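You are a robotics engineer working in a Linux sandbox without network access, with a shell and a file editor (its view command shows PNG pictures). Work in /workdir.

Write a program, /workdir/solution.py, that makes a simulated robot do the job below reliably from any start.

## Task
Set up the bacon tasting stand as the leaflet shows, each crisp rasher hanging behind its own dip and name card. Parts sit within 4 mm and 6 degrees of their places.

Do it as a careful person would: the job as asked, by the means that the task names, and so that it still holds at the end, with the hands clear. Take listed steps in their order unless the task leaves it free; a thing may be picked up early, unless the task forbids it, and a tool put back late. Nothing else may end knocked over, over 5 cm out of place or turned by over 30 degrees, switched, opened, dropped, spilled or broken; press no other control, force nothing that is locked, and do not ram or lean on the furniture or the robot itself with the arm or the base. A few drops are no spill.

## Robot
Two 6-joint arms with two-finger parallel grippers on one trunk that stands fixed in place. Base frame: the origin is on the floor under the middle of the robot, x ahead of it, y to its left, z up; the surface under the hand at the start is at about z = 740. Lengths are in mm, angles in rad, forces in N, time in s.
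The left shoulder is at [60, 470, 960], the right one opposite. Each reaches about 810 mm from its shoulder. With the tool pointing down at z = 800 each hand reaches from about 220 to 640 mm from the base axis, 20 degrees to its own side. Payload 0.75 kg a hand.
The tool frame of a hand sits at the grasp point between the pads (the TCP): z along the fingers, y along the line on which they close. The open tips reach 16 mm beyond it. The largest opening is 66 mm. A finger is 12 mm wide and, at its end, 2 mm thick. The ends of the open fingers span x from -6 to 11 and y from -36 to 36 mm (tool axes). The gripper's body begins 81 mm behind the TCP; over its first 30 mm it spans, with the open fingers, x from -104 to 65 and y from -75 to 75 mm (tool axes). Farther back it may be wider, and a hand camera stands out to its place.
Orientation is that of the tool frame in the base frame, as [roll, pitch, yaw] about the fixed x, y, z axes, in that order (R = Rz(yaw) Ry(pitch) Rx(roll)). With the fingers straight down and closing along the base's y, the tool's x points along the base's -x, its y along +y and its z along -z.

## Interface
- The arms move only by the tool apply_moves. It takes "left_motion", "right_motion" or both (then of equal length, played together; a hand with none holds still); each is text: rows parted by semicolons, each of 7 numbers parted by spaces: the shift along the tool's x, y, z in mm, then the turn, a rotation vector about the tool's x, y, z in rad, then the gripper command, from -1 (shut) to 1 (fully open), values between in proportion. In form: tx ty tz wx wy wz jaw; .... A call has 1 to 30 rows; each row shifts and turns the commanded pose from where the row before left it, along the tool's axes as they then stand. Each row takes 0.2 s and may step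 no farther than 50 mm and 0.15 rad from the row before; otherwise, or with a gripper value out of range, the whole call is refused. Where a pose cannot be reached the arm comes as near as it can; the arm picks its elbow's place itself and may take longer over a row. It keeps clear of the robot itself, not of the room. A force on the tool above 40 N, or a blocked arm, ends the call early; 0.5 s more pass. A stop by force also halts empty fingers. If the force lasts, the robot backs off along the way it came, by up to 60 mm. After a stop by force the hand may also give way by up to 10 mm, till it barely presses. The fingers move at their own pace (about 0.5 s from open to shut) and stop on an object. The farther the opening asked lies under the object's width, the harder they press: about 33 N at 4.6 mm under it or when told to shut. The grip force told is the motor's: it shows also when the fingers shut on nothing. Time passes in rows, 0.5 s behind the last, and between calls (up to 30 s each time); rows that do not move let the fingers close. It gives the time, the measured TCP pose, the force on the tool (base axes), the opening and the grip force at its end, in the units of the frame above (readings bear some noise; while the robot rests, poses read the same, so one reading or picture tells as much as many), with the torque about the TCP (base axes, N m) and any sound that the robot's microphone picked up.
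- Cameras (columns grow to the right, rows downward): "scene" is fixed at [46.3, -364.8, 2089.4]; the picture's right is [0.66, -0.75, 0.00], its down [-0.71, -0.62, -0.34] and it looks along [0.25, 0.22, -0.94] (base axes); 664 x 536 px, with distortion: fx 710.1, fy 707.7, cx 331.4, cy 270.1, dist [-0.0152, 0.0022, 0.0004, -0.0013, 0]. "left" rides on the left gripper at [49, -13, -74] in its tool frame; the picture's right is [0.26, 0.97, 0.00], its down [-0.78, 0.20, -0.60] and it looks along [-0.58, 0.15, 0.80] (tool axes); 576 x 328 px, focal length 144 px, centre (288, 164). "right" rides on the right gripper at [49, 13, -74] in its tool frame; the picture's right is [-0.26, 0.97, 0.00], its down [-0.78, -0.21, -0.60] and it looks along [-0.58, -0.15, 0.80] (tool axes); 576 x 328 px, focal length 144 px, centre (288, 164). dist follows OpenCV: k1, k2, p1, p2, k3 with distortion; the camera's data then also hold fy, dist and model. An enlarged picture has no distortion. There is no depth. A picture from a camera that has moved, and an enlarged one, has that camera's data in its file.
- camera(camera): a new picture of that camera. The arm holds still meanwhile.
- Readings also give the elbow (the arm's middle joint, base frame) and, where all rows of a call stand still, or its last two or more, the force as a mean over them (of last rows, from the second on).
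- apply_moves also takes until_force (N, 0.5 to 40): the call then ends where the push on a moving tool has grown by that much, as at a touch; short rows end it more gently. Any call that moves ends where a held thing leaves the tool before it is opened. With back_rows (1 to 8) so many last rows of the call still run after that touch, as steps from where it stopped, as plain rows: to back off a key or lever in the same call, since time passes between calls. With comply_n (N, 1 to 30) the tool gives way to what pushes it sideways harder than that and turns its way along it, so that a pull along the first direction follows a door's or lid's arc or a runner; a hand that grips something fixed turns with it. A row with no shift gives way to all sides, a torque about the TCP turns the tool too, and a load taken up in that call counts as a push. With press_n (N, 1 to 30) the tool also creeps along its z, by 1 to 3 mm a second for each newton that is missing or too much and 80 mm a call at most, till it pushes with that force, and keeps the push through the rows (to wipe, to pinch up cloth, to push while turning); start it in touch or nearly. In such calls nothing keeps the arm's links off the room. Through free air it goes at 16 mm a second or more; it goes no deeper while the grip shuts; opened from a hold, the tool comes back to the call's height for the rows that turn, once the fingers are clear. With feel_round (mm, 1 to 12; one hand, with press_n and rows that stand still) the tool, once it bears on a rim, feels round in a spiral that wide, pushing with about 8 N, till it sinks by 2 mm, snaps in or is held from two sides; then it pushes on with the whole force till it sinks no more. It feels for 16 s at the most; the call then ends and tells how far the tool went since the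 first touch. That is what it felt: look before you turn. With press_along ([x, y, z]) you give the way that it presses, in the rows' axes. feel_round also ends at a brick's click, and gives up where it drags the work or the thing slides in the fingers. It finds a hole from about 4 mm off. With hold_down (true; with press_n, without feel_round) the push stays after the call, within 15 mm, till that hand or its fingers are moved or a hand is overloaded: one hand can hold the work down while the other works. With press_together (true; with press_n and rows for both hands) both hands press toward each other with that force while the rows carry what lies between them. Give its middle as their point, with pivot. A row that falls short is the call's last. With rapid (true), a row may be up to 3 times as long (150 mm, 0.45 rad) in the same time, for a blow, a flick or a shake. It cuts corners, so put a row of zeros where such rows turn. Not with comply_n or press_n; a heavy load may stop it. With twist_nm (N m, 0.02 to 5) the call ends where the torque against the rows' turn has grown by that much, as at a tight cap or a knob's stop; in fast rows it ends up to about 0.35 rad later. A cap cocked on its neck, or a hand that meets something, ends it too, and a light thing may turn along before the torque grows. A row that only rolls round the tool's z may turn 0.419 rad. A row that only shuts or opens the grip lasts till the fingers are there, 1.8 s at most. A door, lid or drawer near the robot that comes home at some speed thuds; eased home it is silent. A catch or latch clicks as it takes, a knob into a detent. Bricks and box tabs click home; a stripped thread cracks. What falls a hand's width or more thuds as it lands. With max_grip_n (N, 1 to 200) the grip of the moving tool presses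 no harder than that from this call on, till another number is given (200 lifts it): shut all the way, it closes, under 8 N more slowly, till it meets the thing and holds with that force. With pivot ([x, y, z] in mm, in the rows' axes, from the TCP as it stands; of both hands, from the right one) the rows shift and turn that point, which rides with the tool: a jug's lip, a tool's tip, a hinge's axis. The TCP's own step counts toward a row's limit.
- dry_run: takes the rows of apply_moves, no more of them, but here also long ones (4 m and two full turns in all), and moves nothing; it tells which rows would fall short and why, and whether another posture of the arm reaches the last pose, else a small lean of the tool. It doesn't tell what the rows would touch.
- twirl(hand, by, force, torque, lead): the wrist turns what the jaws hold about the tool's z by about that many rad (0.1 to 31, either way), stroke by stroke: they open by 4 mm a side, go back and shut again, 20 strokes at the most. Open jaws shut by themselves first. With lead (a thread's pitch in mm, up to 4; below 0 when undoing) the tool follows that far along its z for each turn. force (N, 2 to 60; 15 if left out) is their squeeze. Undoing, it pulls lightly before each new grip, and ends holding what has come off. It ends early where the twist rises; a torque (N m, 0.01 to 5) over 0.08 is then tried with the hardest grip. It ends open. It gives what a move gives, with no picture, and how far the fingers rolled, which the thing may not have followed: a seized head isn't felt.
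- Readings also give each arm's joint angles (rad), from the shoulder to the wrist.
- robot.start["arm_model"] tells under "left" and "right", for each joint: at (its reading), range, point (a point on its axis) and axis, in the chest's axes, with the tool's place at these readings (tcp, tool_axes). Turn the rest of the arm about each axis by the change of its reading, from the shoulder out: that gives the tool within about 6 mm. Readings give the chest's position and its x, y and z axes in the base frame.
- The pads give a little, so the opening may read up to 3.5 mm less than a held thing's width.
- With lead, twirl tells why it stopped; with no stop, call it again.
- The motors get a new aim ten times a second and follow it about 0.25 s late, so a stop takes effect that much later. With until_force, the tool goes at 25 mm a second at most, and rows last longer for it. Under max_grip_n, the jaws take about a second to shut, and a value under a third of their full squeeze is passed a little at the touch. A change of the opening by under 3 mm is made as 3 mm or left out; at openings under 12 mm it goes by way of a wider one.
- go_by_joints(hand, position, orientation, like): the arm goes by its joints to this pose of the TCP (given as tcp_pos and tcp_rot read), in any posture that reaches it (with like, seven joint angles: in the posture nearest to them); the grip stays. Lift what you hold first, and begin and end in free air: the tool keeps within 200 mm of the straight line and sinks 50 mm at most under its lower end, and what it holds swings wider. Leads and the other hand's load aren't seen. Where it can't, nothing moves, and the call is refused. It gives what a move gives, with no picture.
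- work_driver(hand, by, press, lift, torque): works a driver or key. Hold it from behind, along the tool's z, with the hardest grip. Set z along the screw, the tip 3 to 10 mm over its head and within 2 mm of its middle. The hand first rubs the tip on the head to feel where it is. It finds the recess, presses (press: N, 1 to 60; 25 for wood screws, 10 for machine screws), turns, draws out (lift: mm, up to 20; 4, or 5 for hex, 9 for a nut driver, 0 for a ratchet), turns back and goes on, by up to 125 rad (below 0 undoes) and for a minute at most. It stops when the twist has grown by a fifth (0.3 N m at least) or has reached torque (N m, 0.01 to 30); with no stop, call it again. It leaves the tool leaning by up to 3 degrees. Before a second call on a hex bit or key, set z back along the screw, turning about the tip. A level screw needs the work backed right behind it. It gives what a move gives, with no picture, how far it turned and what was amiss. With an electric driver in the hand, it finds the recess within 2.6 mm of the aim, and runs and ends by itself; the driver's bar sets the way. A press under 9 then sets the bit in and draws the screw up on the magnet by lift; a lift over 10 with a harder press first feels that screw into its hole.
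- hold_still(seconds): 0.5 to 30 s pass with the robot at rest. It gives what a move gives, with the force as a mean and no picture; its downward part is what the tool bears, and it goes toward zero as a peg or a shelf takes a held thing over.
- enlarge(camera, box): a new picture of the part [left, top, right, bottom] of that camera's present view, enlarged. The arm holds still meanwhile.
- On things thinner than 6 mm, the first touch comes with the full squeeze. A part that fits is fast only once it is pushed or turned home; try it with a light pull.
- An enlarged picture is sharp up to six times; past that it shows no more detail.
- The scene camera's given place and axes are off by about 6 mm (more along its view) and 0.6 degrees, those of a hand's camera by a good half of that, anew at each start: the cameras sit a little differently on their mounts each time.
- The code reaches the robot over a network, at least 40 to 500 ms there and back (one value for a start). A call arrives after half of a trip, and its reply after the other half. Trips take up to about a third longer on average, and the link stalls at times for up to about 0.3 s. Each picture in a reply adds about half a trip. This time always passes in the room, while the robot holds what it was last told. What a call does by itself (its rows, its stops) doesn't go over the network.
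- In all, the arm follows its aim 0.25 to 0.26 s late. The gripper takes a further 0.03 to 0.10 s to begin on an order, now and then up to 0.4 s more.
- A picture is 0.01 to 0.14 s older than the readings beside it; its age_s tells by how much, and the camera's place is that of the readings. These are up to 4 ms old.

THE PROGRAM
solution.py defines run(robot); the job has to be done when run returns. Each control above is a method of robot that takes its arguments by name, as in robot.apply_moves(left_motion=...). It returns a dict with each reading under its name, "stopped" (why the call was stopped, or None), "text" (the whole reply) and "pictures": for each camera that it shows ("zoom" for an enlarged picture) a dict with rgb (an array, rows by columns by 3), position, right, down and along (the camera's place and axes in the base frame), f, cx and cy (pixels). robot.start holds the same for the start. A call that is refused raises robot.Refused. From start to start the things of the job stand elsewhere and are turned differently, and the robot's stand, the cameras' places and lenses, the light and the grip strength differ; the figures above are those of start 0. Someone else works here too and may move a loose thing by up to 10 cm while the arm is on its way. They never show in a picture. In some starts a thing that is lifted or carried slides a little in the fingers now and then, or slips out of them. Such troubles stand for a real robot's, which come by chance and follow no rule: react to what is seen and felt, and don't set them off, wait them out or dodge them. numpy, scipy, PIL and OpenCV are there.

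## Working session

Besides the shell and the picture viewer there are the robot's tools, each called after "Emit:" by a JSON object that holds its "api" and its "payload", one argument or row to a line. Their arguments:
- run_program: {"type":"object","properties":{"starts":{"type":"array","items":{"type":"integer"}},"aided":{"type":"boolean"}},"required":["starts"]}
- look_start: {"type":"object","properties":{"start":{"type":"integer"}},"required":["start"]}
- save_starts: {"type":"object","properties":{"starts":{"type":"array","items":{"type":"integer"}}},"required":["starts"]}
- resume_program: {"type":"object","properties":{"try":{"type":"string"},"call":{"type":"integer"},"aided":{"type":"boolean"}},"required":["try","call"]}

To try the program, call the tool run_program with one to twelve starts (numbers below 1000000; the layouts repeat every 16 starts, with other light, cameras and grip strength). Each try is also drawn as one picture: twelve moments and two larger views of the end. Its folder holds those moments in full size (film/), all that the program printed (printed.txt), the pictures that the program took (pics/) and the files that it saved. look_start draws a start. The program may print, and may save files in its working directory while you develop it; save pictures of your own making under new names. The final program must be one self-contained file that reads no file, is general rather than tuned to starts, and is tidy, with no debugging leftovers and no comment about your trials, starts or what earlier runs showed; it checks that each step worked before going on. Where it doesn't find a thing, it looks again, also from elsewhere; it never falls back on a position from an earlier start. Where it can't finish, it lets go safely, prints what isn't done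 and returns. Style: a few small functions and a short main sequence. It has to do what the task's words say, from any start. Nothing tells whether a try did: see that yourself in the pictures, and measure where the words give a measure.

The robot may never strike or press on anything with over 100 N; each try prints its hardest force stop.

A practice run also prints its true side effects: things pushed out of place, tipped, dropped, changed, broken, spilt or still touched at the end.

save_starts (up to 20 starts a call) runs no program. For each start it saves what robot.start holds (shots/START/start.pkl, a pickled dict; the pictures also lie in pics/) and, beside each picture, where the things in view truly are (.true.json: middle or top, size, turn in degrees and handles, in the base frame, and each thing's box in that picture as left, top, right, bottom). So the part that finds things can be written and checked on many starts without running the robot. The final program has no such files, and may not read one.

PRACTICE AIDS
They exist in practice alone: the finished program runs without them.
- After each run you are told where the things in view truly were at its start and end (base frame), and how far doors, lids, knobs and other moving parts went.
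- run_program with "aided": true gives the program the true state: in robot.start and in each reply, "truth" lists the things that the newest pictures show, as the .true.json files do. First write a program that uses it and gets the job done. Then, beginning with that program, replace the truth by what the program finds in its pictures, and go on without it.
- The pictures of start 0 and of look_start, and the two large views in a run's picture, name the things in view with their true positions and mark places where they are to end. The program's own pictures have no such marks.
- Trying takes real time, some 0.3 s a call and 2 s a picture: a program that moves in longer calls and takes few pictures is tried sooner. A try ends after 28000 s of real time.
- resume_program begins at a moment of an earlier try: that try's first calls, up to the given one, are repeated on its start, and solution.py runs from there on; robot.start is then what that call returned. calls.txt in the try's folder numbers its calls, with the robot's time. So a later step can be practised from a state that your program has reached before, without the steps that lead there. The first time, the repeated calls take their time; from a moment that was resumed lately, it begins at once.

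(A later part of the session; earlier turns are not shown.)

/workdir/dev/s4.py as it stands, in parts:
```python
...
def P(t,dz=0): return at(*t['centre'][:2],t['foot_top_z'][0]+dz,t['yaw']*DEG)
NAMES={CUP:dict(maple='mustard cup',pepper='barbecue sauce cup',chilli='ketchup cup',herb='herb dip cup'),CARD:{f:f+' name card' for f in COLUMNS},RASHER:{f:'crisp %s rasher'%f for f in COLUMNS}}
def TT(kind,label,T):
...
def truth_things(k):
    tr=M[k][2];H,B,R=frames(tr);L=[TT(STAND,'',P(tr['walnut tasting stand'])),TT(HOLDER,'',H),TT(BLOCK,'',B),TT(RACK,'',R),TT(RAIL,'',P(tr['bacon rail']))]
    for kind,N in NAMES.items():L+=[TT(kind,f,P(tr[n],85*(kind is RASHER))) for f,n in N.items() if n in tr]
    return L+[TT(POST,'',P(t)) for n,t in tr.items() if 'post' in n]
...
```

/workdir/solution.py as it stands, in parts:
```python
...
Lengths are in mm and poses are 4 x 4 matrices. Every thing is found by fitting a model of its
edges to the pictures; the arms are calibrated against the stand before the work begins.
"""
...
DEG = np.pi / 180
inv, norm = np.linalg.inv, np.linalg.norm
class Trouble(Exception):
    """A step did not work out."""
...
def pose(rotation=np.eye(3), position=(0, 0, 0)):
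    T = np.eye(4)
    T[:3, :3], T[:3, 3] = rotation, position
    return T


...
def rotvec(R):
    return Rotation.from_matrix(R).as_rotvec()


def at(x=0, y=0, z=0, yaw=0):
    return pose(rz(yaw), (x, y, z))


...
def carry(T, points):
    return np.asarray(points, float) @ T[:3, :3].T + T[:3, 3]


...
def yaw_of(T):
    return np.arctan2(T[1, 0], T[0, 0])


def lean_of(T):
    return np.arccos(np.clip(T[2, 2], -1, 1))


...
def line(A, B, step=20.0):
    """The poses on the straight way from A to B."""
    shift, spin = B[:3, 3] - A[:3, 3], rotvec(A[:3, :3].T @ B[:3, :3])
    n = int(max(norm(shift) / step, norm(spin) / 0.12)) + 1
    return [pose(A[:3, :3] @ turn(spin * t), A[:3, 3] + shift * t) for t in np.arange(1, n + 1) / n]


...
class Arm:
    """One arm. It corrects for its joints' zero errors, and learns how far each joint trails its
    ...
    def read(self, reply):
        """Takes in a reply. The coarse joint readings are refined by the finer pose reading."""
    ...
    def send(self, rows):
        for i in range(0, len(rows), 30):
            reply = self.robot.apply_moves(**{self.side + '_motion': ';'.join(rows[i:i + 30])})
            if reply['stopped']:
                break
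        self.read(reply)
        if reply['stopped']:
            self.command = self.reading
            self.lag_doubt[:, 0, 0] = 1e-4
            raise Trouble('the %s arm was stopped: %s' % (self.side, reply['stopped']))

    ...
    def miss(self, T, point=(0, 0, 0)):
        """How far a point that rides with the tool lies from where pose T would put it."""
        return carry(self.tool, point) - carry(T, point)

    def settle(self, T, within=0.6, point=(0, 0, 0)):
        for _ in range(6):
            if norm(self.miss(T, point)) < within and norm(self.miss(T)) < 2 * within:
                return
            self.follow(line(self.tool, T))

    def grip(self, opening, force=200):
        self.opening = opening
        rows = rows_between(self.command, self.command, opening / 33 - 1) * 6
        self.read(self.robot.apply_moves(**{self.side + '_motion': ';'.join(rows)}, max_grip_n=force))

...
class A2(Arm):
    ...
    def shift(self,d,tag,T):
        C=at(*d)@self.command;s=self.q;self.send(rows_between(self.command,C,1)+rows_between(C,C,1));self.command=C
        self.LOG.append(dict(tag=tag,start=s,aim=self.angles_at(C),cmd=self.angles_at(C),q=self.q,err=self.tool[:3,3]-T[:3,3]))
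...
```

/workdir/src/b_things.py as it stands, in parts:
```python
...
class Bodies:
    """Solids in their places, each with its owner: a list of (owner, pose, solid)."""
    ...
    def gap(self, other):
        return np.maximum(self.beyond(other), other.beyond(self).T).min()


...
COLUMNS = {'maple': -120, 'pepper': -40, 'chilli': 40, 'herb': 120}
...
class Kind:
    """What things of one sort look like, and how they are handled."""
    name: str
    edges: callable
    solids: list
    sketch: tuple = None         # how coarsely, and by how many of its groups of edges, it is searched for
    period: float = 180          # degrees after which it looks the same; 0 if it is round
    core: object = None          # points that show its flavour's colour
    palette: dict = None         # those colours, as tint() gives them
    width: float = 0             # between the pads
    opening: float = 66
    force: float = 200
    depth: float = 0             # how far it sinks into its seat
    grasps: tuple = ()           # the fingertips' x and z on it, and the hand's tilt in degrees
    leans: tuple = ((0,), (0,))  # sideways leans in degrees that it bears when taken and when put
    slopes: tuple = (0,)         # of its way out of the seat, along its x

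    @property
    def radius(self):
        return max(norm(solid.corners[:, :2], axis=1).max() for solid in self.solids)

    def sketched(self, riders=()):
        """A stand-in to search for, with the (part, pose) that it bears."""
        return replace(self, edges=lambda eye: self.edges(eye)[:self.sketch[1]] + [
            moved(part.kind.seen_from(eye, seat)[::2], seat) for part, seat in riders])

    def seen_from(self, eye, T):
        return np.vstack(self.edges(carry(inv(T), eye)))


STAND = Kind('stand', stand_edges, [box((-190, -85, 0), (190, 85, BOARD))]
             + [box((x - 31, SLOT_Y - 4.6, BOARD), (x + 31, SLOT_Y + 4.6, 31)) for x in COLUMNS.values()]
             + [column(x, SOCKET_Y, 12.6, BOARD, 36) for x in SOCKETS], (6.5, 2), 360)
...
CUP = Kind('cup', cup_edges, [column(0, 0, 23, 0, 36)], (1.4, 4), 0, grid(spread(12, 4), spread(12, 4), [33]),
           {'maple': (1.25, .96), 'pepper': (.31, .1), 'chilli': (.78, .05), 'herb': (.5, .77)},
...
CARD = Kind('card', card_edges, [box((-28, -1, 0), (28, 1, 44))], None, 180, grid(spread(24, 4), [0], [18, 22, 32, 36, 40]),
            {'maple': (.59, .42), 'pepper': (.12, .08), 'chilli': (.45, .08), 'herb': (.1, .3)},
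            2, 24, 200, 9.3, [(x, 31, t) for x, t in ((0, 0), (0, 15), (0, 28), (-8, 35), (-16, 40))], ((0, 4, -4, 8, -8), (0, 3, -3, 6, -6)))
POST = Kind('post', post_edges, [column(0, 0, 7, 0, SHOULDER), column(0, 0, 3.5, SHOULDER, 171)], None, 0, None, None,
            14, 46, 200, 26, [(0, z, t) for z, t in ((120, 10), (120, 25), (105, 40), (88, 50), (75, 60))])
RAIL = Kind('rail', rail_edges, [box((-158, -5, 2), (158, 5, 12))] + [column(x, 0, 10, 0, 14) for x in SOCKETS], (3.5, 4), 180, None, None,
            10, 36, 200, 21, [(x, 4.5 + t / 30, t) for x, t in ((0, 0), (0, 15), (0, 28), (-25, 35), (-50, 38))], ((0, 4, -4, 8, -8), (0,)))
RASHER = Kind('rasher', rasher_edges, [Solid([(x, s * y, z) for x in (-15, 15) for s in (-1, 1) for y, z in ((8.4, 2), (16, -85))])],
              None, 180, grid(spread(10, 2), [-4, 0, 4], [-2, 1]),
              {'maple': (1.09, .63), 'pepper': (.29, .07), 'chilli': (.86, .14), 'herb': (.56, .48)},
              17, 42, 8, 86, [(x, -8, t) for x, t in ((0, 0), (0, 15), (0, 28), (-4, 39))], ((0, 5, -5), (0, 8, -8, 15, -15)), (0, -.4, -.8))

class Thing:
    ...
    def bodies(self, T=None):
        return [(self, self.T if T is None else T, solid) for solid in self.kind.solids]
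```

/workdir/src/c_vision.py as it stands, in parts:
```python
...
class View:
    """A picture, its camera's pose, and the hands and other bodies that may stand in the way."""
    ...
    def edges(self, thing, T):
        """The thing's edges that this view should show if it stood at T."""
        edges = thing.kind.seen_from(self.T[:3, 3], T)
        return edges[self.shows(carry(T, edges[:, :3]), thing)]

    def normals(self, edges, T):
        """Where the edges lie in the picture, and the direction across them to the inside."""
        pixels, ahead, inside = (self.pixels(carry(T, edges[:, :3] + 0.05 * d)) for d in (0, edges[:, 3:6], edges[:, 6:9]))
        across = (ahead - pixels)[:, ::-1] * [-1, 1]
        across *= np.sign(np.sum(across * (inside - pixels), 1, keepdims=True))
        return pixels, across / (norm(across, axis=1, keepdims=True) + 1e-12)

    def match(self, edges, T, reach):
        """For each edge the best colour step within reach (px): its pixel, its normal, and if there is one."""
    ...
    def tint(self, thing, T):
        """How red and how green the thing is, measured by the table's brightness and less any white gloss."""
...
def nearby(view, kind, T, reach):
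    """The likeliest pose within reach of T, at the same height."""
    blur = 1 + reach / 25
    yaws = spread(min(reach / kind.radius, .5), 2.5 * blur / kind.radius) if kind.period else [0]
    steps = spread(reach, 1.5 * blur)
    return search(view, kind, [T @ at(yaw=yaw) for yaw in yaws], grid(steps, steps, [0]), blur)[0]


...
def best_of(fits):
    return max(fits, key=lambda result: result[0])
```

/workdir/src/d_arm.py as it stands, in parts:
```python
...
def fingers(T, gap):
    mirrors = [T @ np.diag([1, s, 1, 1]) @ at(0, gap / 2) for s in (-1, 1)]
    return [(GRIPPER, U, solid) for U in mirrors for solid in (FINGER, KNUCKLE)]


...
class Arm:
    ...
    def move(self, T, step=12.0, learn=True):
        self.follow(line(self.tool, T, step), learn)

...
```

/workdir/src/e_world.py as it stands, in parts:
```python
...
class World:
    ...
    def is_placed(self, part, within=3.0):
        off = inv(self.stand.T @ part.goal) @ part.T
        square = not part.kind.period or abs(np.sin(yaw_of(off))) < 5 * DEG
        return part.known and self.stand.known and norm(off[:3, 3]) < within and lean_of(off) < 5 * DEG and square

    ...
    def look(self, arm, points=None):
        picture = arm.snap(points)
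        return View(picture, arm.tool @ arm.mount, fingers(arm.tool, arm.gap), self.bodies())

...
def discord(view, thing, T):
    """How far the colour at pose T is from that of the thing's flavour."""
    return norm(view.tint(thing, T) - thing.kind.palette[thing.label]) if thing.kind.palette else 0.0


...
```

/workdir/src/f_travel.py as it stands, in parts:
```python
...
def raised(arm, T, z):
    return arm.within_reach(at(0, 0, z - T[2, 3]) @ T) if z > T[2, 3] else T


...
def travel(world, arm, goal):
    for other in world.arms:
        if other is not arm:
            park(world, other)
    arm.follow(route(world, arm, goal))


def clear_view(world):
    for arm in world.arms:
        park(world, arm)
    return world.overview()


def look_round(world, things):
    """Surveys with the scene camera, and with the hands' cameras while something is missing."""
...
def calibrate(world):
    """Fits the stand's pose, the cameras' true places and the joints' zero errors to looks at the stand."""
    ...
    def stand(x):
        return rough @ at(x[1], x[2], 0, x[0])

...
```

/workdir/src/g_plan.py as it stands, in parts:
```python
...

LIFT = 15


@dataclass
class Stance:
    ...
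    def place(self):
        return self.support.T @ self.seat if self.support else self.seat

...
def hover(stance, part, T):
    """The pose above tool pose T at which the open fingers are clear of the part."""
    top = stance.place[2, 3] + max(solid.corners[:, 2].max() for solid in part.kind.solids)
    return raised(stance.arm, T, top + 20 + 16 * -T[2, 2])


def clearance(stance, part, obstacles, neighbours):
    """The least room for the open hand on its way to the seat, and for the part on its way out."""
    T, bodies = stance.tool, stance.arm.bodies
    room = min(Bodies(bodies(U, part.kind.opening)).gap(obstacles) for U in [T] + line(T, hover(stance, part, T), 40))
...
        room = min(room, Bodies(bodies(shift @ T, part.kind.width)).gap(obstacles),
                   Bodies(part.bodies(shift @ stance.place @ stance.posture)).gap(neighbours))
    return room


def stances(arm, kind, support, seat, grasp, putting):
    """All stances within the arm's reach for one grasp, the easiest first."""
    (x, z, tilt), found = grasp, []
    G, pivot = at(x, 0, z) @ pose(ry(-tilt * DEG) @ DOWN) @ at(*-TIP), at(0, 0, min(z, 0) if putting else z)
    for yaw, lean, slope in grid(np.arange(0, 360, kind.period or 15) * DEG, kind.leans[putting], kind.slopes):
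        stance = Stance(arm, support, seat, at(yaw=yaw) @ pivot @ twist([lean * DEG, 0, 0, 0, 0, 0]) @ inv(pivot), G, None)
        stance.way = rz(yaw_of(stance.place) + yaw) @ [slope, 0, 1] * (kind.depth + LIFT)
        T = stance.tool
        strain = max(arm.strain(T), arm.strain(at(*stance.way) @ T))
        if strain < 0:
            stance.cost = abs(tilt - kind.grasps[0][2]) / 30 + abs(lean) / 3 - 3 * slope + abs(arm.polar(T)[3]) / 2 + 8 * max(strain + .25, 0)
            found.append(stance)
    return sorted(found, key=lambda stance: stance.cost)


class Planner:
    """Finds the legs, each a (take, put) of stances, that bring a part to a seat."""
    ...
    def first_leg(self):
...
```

View /workdir/tmp/a.png

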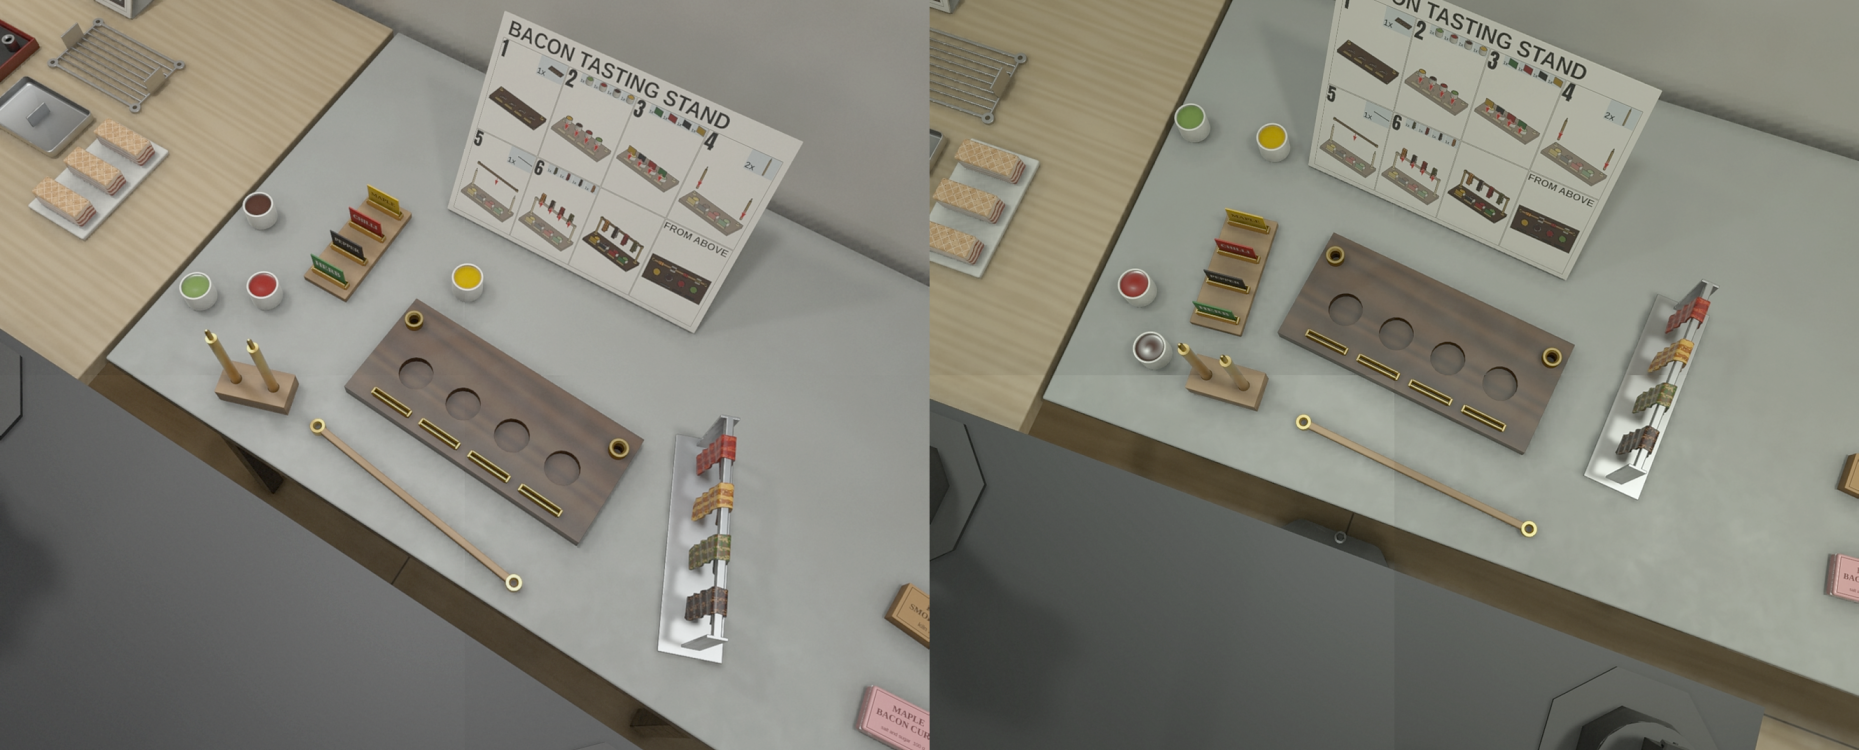

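```bash
cd /workdir; python - <<'E'
p='src/b_things.py';s=open(p).read()
s=s.replace("    depth: float = 0             # how far it sinks into its seat\n","    depth: float = 0             # how far it sinks into the snug part of its seat\n    lift: float = 0              # how far it must rise to be well clear\n")
s=s.replace("46, 66, 15, 12, [(0, 21, t) for t in (0, 10, 20, 28, 35, 42, 50)])","46, 66, 15, 12, 27, [(0, 21, t) for t in (0, 10, 20, 28, 35, 42, 50)] + [(0, 27, 36), (0, 27, 43)])")
s=s.replace("2, 24, 200, 9.3, [","2, 24, 200, 9.3, 24, [").replace("14, 46, 200, 26, [","14, 46, 200, 26, 41, [").replace("10, 36, 200, 21, [","10, 36, 200, 21, 36, [").replace("17, 42, 8, 86, [","17, 42, 8, 10, 98, [")
s=s.replace('''    @property
    def radius(self):
        return max(norm(solid.corners[:, :2], axis=1).max() for solid in self.solids)
''','''    def __post_init__(self):
        self.corners = np.vstack([np.zeros(3)] + [solid.corners for solid in self.solids])
        self.radius, self.top = norm(self.corners[:, :2], axis=1).max(), self.corners[:, 2].max()
''')
open(p,'w').write(s)
p='src/g_plan.py';s=open(p).read()
s=s.replace("LIFT = 15\n\n\n","").replace("(kind.depth + LIFT)","kind.lift")
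s=s.replace('''    top = stance.place[2, 3] + max(solid.corners[:, 2].max() for solid in part.kind.solids)
    return raised(stance.arm, T, top + 20 + 16 * -T[2, 2])''','''    return raised(stance.arm, T, stance.place[2, 3] + part.kind.top + 20 - TIP[2] * T[2, 2])''')
s=s.replace('''    room = min(Bodies(bodies(U, part.kind.opening)).gap(obstacles) for U in [T] + line(T, hover(stance, part, T), 40))
''','''    way_in = [T] + line(T, hover(stance, part, T), 40)
    room = min(Bodies(bodies(U, 66 if U is way_in[-1] else part.kind.opening)).gap(obstacles) for U in way_in)
''')
s=s.replace('''    @property
    def tool(self):
        return self.place @ self.posture @ self.grasp
''','''    @property
    def tool(self):
        return self.place @ self.posture @ self.grasp

    def above(self, height):
        """The tool's pose at this height on the way out."""
        return at(*self.way * height / self.way[2]) @ self.tool
''')
s=s.replace('''    for shift in (at(*stance.way / 2), at(*stance.way)) if room > 0 else ():
        room = min(room, Bodies(bodies(shift @ T, part.kind.width)).gap(obstacles),
                   Bodies(part.bodies(shift @ stance.place @ stance.posture)).gap(neighbours))
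''','''    for U in map(stance.above, (part.kind.lift / 2, part.kind.lift) if room > 0 else ()):
        room = min(room, Bodies(bodies(U, part.kind.width)).gap(obstacles), Bodies(part.bodies(U @ inv(stance.grasp))).gap(neighbours))
''')
s=s.replace('''        T = stance.tool
        strain = max(arm.strain(T), arm.strain(at(*stance.way) @ T))''','''        T = stance.tool
        strain = max(arm.strain(T), arm.strain(stance.above(kind.lift)))''')
open(p,'w').write(s)
E
cat > src/h_work.py <<'E'


# ---------------------------------------------------------------- taking and putting

def close_views(world, arm, part, *poses):
    """The hand camera's whole view, and an enlarged one of the part at these poses."""
    points = np.vstack([carry(T, part.kind.corners) + shift for T in poses for shift in np.vstack([np.eye(3), -np.eye(3)]) * 10])
    return [world.look(arm), world.look(arm, points)]


def refit(world, views, thing, near):
    """Renews the pose of a support, best at the point near, and that of what bears it; tells whether it is there."""
    if thing.support:
        refit(world, views, thing.support, near)
    share, T = fit(views, thing, thing.T, SEATED if thing.support else RESTING, 3 if thing.support else 6, pose(thing.T[:3, :3], near))
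    if share > 0.45:
        world.shift(thing, T)
    return share > 0.45


def inspect(world, arm, part):
    """Looks at a part from close by and renews its pose."""
    views = close_views(world, arm, part, part.T)
    borne = part.support and refit(world, views, part.support, part.T[:3, 3])
    doubt = SEATED if part.support else RESTING
    share, T = best_of([fit(views, part, T, doubt, 3) for T in (part.T, nearby(views[0], part.kind, part.T, 12))])
    if share < 0.4 or discord(views[1], part, T) > 0.4:
        part.lost = True
        if part.support and not borne:
            part.support.lost = True
        raise Trouble('%s is not where it was' % part)
    part.T = T


def check_hold(arm, views):
    """Finds how the part lies in the fingers."""
    part = arm.load
    share, T = fit(views, part, arm.tool @ arm.held, (1, 4, 1, 3, .7, 3), 5, arm.tool @ at(*TIP))
    if share < 0.35 or abs(arm.gap + 1 - part.kind.width) > 4.5:
        part.lost, arm.load = True, None
        raise Trouble('%s is not in the fingers' % part)
    part.T, arm.held = T, inv(arm.tool) @ T


def take(world, part, stance):
    arm, kind, expected = stance.arm, part.kind, stance.place
    arm.opening = 66
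    travel(world, arm, hover(stance, part, stance.tool))
    inspect(world, arm, part)
    if world.is_placed(part):
        return
    heading = yaw_of(part.T if kind.period else expected)
    stance = replace(stance, support=None, seat=at(*part.T[:3, 3], heading))
    if norm((stance.place - expected)[:3, 3]) > 15 or arm.strain(stance.tool) > 0.03:
        raise Trouble('%s has moved' % part)
    arm.opening = kind.opening
    arm.move(hover(stance, part, stance.tool))
    arm.move(stance.tool)
    arm.settle(stance.tool, 1.0)
    arm.grip(0, kind.force)
    arm.load, arm.held, part.support = part, inv(stance.grasp), None
    arm.move(stance.above(kind.lift), 6)
    check_hold(arm, [world.look(arm, carry(part.T, kind.corners))])


def insert(world, stance):
    """Aims the held part at its seat and leads it into the mouth; tells whether it went in."""
    arm, part = stance.arm, stance.arm.load
    views = close_views(world, arm, part, part.T, stance.place)
    check_hold(arm, views)
    if stance.support and not refit(world, views, stance.support, stance.place[:3, 3]):
        stance.support.lost = True
        raise Trouble('%s is not where it was' % stance.support)
    stance.grasp = inv(arm.held)
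    mouth, inside = stance.above(part.kind.depth + 2.5), stance.above(part.kind.depth - 6)
    arm.move(mouth, 6)
    arm.settle(mouth, 0.8, arm.held[:3, 3])
    arm.move(inside, 3, learn=False)
    return arm.miss(inside, arm.held[:3, 3])[2] < 3.5


def put(world, part, stance):
    arm, kind = stance.arm, part.kind
    stance.grasp = inv(arm.held)
    travel(world, arm, stance.above(kind.lift))
    for _ in range(4):
        if insert(world, stance):
            break
        arm.move(stance.above(kind.lift), 6)
    else:
        raise Trouble('%s does not go into its seat' % part)
    arm.move(stance.tool, 4, learn=False)
    arm.load, part.T, part.support = None, stance.place, stance.support
    arm.grip(kind.opening)
    arm.move(hover(stance, part, stance.tool))
    arm.grip(66)
    inspect(world, arm, part)


def bring(world, part):
    """Brings a part to its place, by way of a resting place where one hand cannot."""
    for _ in range(3):
        if not part.known:
            raise Trouble('%s is not in sight' % part)
        source, target = Planner(world, part).first_leg()
        take(world, part, source)
        if source.arm.load:
            source.arm.origin = source
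            put(world, part, target)
        if world.is_placed(part):
            return
    raise Trouble('%s does not stay in its place' % part)


def let_go(world):
    """Frees the hands; what one holds goes back where it came from."""
    for arm in world.arms:
        if arm.load:
            try:
                put(world, arm.load, arm.origin)
            except Trouble as trouble:
                print(trouble)
        if arm.load:
            arm.load.lost, arm.load = True, None
        if arm.opening == 0:
            arm.grip(min(arm.gap + 20, 66))


def do_step(world, step):
    """Brings each part of a step, the farthest first; one that gives trouble waits till the others are done."""
    queue = sorted(step, key=lambda part: -norm((world.stand.T @ part.goal - part.T)[:2, 3]))
    for _ in range(len(step) + 6):
        part = queue.pop(0)
        try:
            bring(world, part)
        except Trouble as trouble:
            print(trouble)
            queue.append(part)
            let_go(world)
            look_round(world, world.things)
        if not queue:
            return
    raise Trouble('gave up on ' + ', '.join(map(str, queue)))


def run(robot):
    world = World(robot)
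    try:
        look_round(world, [world.stand, world.leaflet])
        if not world.stand.known:
            raise Trouble('the stand is not in sight')
        calibrate(world)
        look_round(world, world.things)
        for step in world.steps:
            do_step(world, step)
        clear_view(world)
    except Trouble as trouble:
        print(trouble)
    undone = [str(part) for part in world.parts if not world.is_placed(part)]
    print('not done: ' + ', '.join(undone) if undone else 'the stand is set up')
E
cat > dev/trailer.py <<'E'


# ======== development trailer
import pickle, time, builtins, traceback, os
np.set_printoptions(precision=1, suppress=True, linewidth=200)
DEV = dict(t=0, truth={}, n=0, calls=0, log=open('dev.txt', 'w'), cpu=time.process_time(), world=None)
TRUE_NAMES = {CUP: dict(maple='mustard cup', pepper='barbecue sauce cup', chilli='ketchup cup', herb='herb dip cup'),
              CARD: {f: f + ' name card' for f in COLUMNS}, RASHER: {f: 'crisp %s rasher' % f for f in COLUMNS},
              STAND: {'': 'walnut tasting stand'}, RAIL: {'': 'bacon rail'}}
def say(*a):
    builtins.print('%6.1f #%d' % (DEV['t'], DEV['calls']), *a, file=DEV['log'], flush=True)
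def print(*a):
    say('PRINT', *a); builtins.print('%.0f' % DEV['t'], *a)
def truth_of(thing):
    c = [t for t in DEV['truth'].get('all', []) if t['name'] == TRUE_NAMES.get(thing.kind, {}).get(thing.label) or (thing.kind is POST and 'post' in t['name'])]
    if not c: return ''
    mid = carry(thing.T, (thing.kind.corners[1:].min(0) + thing.kind.corners[1:].max(0)) / 2)
    t = min(c, key=lambda t: norm(mid - t['centre']))
    return 'est-true %s yaw %.1f tilt %s' % (mid - t['centre'], (yaw_of(thing.T) / DEG - t['yaw'] + 90) % 180 - 90 if thing.kind.period else 0, t.get('tilt'))
class Spy:
    def __init__(s, robot): s.r = robot; s.start = robot.start; s.Refused = robot.Refused
    def __getattr__(s, name):
        def call(**k):
            r = getattr(s.r, name)(**k); DEV['calls'] += 1
            DEV['t'] = r.get('time_s', DEV['t'])
            if r.get('truth'): DEV['truth']['all'] = r['truth']
            odd = [l for l in r['text'].split('\n') if l.split(':')[0].split('_')[0] not in ('time', 'left', 'right', 'chest position', 'chest axes')] if name == 'apply_moves' else []
            odd = [l[:200] for l in odd if any(w in l.lower() for w in ('sound', 'short', 'stop', 'thud', 'click', 'crack', 'slip', 'left the'))]
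            if odd or r.get('stopped'): say('REPLY', r.get('stopped'), odd)
            return r
        return call
def dev_picture(views, things, tag):
    ims = []
    for v in views:
        im = (255 * (np.clip(v.rgb, 0, 255) / 255) ** .65).astype(np.uint8); k = 1.5 if im.shape[1] < 700 else 1
        im = cv2.resize(im, None, fx=k, fy=k, interpolation=cv2.INTER_CUBIC)
        for thing in things:
            E = v.edges(thing, thing.T)
            if len(E):
                u, _ = v.normals(E, thing.T); m, n, f = v.match(E, thing.T, 2)
                for a, b, c in zip(u, m, f): cv2.circle(im, tuple((((a + .5) * k - .5) * 16).astype(int)), 16, (0, 255, 0) if c and norm(a - b) < 1.2 else (255, 0, 255), -1, cv2.LINE_AA, 4)
        ims.append(im)
    DEV['n'] += 1; name = 'v%03d_%s' % (DEV['n'], tag.replace('the ', '').replace(' ', '_'))
    cv2.imwrite(name + '.jpg', np.hstack(ims)[:, :, ::-1], [1, 85])
    w = DEV['world']
    pickle.dump(dict(views=[dict(rgb=cv2.imencode('.png', v.raw)[1], f=v.f, cx=v.centre[0] + .5, cy=v.centre[1] + .5, T=v.T, hands=getattr(v, 'handpose', None)) for v in views],
                     things=[(t.kind.name, t.label, t.T, t.known, w.things.index(t.support) if t.support else None) for t in w.things], truth=DEV['truth'].get('all')), open(name + '.pkl', 'wb'))
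    return name
_init = View.__init__
def _view_init(s, picture, *a, **k): _init(s, picture, *a, **k); s.raw = picture['rgb']
View.__init__ = _view_init
_look = World.look
def _wlook(s, arm, *a):
    v = _look(s, arm, *a); v.handpose = (arm.tool, arm.gap); DEV['views'] = (DEV.get('views', []) + [v])[-2:]; return v
World.look = _wlook
_fit = fit
def fit(views, thing, T, doubt, reach, about=None):
    share, U = _fit(views, thing, T, doubt, reach, about)
    if DEV.get('verbose'):
        ref = T if about is None else about; d = inv(ref) @ U @ inv(T) @ ref
        say('     fit %s %.2f' % (thing, share), d[:3, 3], rotvec(d[:3, :3]) / DEG, '%s' % np.round(views[-1].tint(thing, U), 2).tolist() if thing.kind.palette else '')
    return share, U
def traced(name, before=None, after=None, verbose=False):
    f = globals()[name]
    def g(*a, **k):
        if before: before(*a)
        old = DEV.get('verbose'); DEV['verbose'] = verbose or old; r = None
        try:
            r = f(*a, **k); return r
        finally:
            DEV['verbose'] = old
            if after:
                try: after(r, *a)
                except Exception: say(traceback.format_exc())
    globals()[name] = g
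def off(w, part):
    d = inv(w.stand.T @ part.goal) @ part.T; return 'off %s lean %.1f' % (d[:3, 3], lean_of(d) / DEG)
def desc(s): return '%s tilt %.0f lean %.0f slope %.1f cost %.1f at %s on %s' % (s.arm.side, np.arccos(-s.grasp[2, 2]) / DEG, lean_of(s.posture) / DEG, norm(s.way[:2]) / s.way[2], s.cost, s.place[:3, 3], s.support)
traced('inspect', None, lambda r, w, arm, p: say('  inspect', p, dev_picture(DEV['views'], [p] + [p.support] * bool(p.support), 'inspect ' + str(p)), truth_of(p), off(w, p)), True)
def _hold_before(arm, views): DEV['held'] = arm.load
traced('check_hold', _hold_before, lambda r, arm, views: say('  hold gap %.1f' % arm.gap, truth_of(DEV['held']), dev_picture(views, [DEV['held']], 'hold ' + str(DEV['held'])) if len(views) == 1 or not arm.load else ''), True)
def _refit_after(r, w, views, thing, near):
    load = [a.load for a in w.arms if a.load]
    if load: say('  aim', truth_of(thing), dev_picture(views, load + [thing], 'aim ' + str(load[0])))
traced('refit', None, _refit_after, True)
traced('insert', None, lambda r, w, s: say('  insert', r))
traced('take', lambda w, p, s: say('TAKE', p, desc(s), 'cpu %.0f' % time.process_time()))
traced('put', lambda w, p, s: say('PUT', p, desc(s)))
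traced('survey', None, lambda r, w, v, things: say('SURVEY', dev_picture([v], [t for t in things if t.known], 'survey'), 'lost', [str(t) for t in things if not t.known], *['\n      %s %s' % (t, truth_of(t)) for t in things if t.known and t.kind in (STAND, RAIL, CUP)]))
traced('calibrate', None, lambda r, w: say('CALIBRATED', *[(a.zeros / DEG, rotvec((inv(a.given_mount) @ a.mount)[:3, :3]) / DEG, (inv(a.given_mount) @ a.mount)[:3, 3]) for a in w.arms], truth_of(w.stand)))
_adjust = adjust
def adjust(s, x, doubt, reach):
    r = _adjust(s, x, doubt, reach)
    if len(x) > 6: say('  cal', len(s), '%.2f' % r[0], r[1][9:15] / DEG, r[1][21:27] / DEG)
    return r
_move = Arm.move
def _amove(s, T, *a, **k):
    try: _move(s, T, *a, **k)
    finally: say('       move z %.0f miss' % T[2, 3], s.miss(T, s.held[:3, 3] if s.load else TIP), rotvec(s.tool[:3, :3] @ T[:3, :3].T) / DEG, 'strain %.2f' % s.strain(T))
Arm.move = _amove
_winit = World.__init__
def _world_init(s, robot): _winit(s, robot); DEV['world'] = s
World.__init__ = _world_init
_run = run
def run(robot):
    try: _run(Spy(robot))
    except Exception: print(traceback.format_exc()[-1500:])
    say('END cpu %.0f' % time.process_time())
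E
cat > build.sh <<'E'
#!/bin/bash
cd /workdir; cat src/[a-z]_*.py > solution.py
[ "$1" = dev ] && cat dev/trailer.py >> solution.py
[ -n "$2" ] && cat "$2" >> solution.py
python -m py_compile solution.py && wc -l solution.py
E
chmod +x build.sh; echo "
_do=do_step
def do_step(w,step):
    if step[0].kind in (CUP,):_do(w,step)
" > dev/only.py; ./build.sh dev dev/only.py; cd dev; python t_plan.py 9 | head -1
```

```text
1330 solution.py
9 19s  |he L0(0.0+0.2) R0(0.2+0.0) |pe L28(1.3+1.9) |ch L0(0.0+0.2) R0(0.2+0.0) |ma L36(3.9+1.5)
```

Emit:
{"api": "run_program", "payload": {
  "starts": [0,5],
  "aided": true
}}

```text
start 0: the program ran to its end; ended at 1195 s after 455 calls; force stops 0; side effects: none; picture: runs/019_start0/film.png
truly, at the start (base frame, mm): walnut tasting stand middle [418.0, -85.0, 758.0], turned -86.0 degrees; brass post middle [254.0, 251.0, 829.0], turned -85.0 degrees; brass post middle [258.0, 198.0, 829.0], turned -85.0 degrees; bacon rail middle [256.0, -50.0, 747.0], turned 96.0 degrees; crisp maple rasher middle [397.0, -377.0, 815.0], turned 7.0 degrees; mustard cup middle [435.0, 298.0, 758.0], turned 74.0 degrees; maple name card middle [481.0, 194.0, 774.0], turned -82.0 degrees; crisp pepper rasher middle [274.0, -391.0, 815.0], turned 7.0 degrees; barbecue sauce cup middle [358.0, 374.0, 758.0], turned -95.0 degrees; pepper name card middle [386.0, 180.0, 774.0], turned -82.0 degrees; crisp chilli rasher middle [458.0, -370.0, 815.0], turned 7.0 degrees; ketchup cup middle [333.0, 298.0, 758.0], turned 80.0 degrees; chilli name card middle [434.0, 187.0, 774.0], turned -82.0 degrees; crisp herb rasher middle [335.0, -384.0, 815.0], turned 7.0 degrees; herb dip cup middle [528.0, 303.0, 758.0], turned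 -90.0 degrees; herb name card middle [339.0, 173.0, 774.0], turned -82.0 degrees
truly, at the end (base frame, mm): walnut tasting stand middle [418.0, -85.0, 758.0], turned -86.0 degrees; brass post middle [254.0, 251.0, 829.0], turned -85.0 degrees; brass post middle [258.0, 198.0, 829.0], turned -85.0 degrees; bacon rail middle [256.0, -50.0, 747.0], turned 96.0 degrees; crisp maple rasher middle [397.0, -377.0, 815.0], turned 7.0 degrees; mustard cup middle [398.0, 34.0, 766.0], turned 65.0 degrees; maple name card middle [481.0, 194.0, 774.0], turned -81.0 degrees; crisp pepper rasher middle [274.0, -391.0, 815.0], turned 7.0 degrees; barbecue sauce cup middle [404.0, -46.0, 766.0], turned -173.0 degrees; pepper name card middle [386.0, 180.0, 774.0], turned -81.0 degrees; crisp chilli rasher middle [458.0, -370.0, 815.0], turned 7.0 degrees; ketchup cup middle [197.0, 330.0, 763.0], turned -8.0 degrees; chilli name card middle [434.0, 187.0, 774.0], turned -81.0 degrees; crisp herb rasher middle [335.0, -384.0, 815.0], turned 7.0 degrees; herb dip cup middle [417.0, -206.0, 766.0], turned 138.0 degrees; herb name card middle [339.0, 173.0, 774.0], turned -81.0 degrees
264 the herb cup does not go into its seat
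328 the stand is not where it was
551 the maple cup is not where it was
751 the left arm was stopped: stopped in row 10 (left hand): the held thing left the tool; the commanded pose is now the measured one
754 the chilli cup is not in the fingers
886 the chilli cup is not in sight
992 the chilli cup is not in sight
1093 the chilli cup is not in sight
1195 gave up on the chilli cup
1195 not done: the chilli cup, the maple card, the pepper card, the chilli card, the herb card, the first post, the second post, the rail, the maple rasher, the pepper rasher, the chilli rasher, the herb rasher

start 5: the program ran to its end; ended at 1908 s after 376 calls; force stops 0; side effects: none; picture: runs/019_start5/film.png
truly, at the start (base frame, mm): walnut tasting stand middle [465.0, -71.0, 758.0], turned -86.0 degrees; brass post middle [271.0, 188.0, 829.0], turned -108.0 degrees; brass post middle [254.0, 136.0, 829.0], turned -108.0 degrees; bacon rail middle [257.0, -144.0, 747.0], turned -88.0 degrees; crisp maple rasher middle [436.0, -437.0, 815.0], turned -9.0 degrees; mustard cup middle [456.0, 317.0, 758.0], turned 114.0 degrees; maple name card middle [488.0, 200.0, 774.0], turned -85.0 degrees; crisp pepper rasher middle [313.0, -417.0, 815.0], turned -9.0 degrees; barbecue sauce cup middle [659.0, 304.0, 758.0], turned -157.0 degrees; pepper name card middle [392.0, 191.0, 774.0], turned -85.0 degrees; crisp chilli rasher middle [497.0, -447.0, 815.0], turned -9.0 degrees; ketchup cup middle [340.0, 294.0, 758.0], turned -67.0 degrees; chilli name card middle [440.0, 196.0, 774.0], turned -85.0 degrees; crisp herb rasher middle [375.0, -427.0, 815.0], turned -9.0 degrees; herb dip cup middle [581.0, 260.0, 758.0], turned 108.0 degrees; herb name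 card middle [344.0, 186.0, 774.0], turned -85.0 degrees
truly, at the end (base frame, mm): walnut tasting stand middle [465.0, -71.0, 758.0], turned -86.0 degrees; brass post middle [271.0, 188.0, 829.0], turned -108.0 degrees; brass post middle [254.0, 136.0, 829.0], turned -108.0 degrees; bacon rail middle [257.0, -144.0, 747.0], turned -88.0 degrees; crisp maple rasher middle [436.0, -437.0, 815.0], turned -9.0 degrees; mustard cup middle [456.0, 317.0, 758.0], turned 114.0 degrees; maple name card middle [488.0, 200.0, 774.0], turned -85.0 degrees; crisp pepper rasher middle [313.0, -417.0, 815.0], turned -9.0 degrees; barbecue sauce cup middle [659.0, 304.0, 758.0], turned -157.0 degrees; pepper name card middle [392.0, 191.0, 774.0], turned -85.0 degrees; crisp chilli rasher middle [497.0, -447.0, 815.0], turned -9.0 degrees; ketchup cup middle [340.0, 294.0, 758.0], turned -67.0 degrees; chilli name card middle [440.0, 196.0, 774.0], turned -85.0 degrees; crisp herb rasher middle [375.0, -427.0, 815.0], turned -9.0 degrees; herb dip cup middle [581.0, 260.0, 758.0], turned 108.0 degrees; herb name card middle [344.0, 186.0, 774.0], turned -85.0 degrees
319 the herb cup is not in sight
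492 the chilli cup is not in sight
652 the maple cup is not in sight
819 no hand can bring the pepper cup to its place
985 the herb cup is not in sight
1123 the chilli cup is not in sight
1256 the maple cup is not in sight
1412 no hand can bring the pepper cup to its place
1589 the herb cup is not where it was
1748 the chilli cup is not in sight
1908 gave up on the maple cup, the pepper cup, the herb cup, the chilli cup
1908 not done: the maple cup, the pepper cup, the chilli cup, the herb cup, the maple card, the pepper card, the chilli card, the herb card, the first post, the second post, the rail, the maple rasher, the pepper rasher, the chilli rasher, the herb rasher
```

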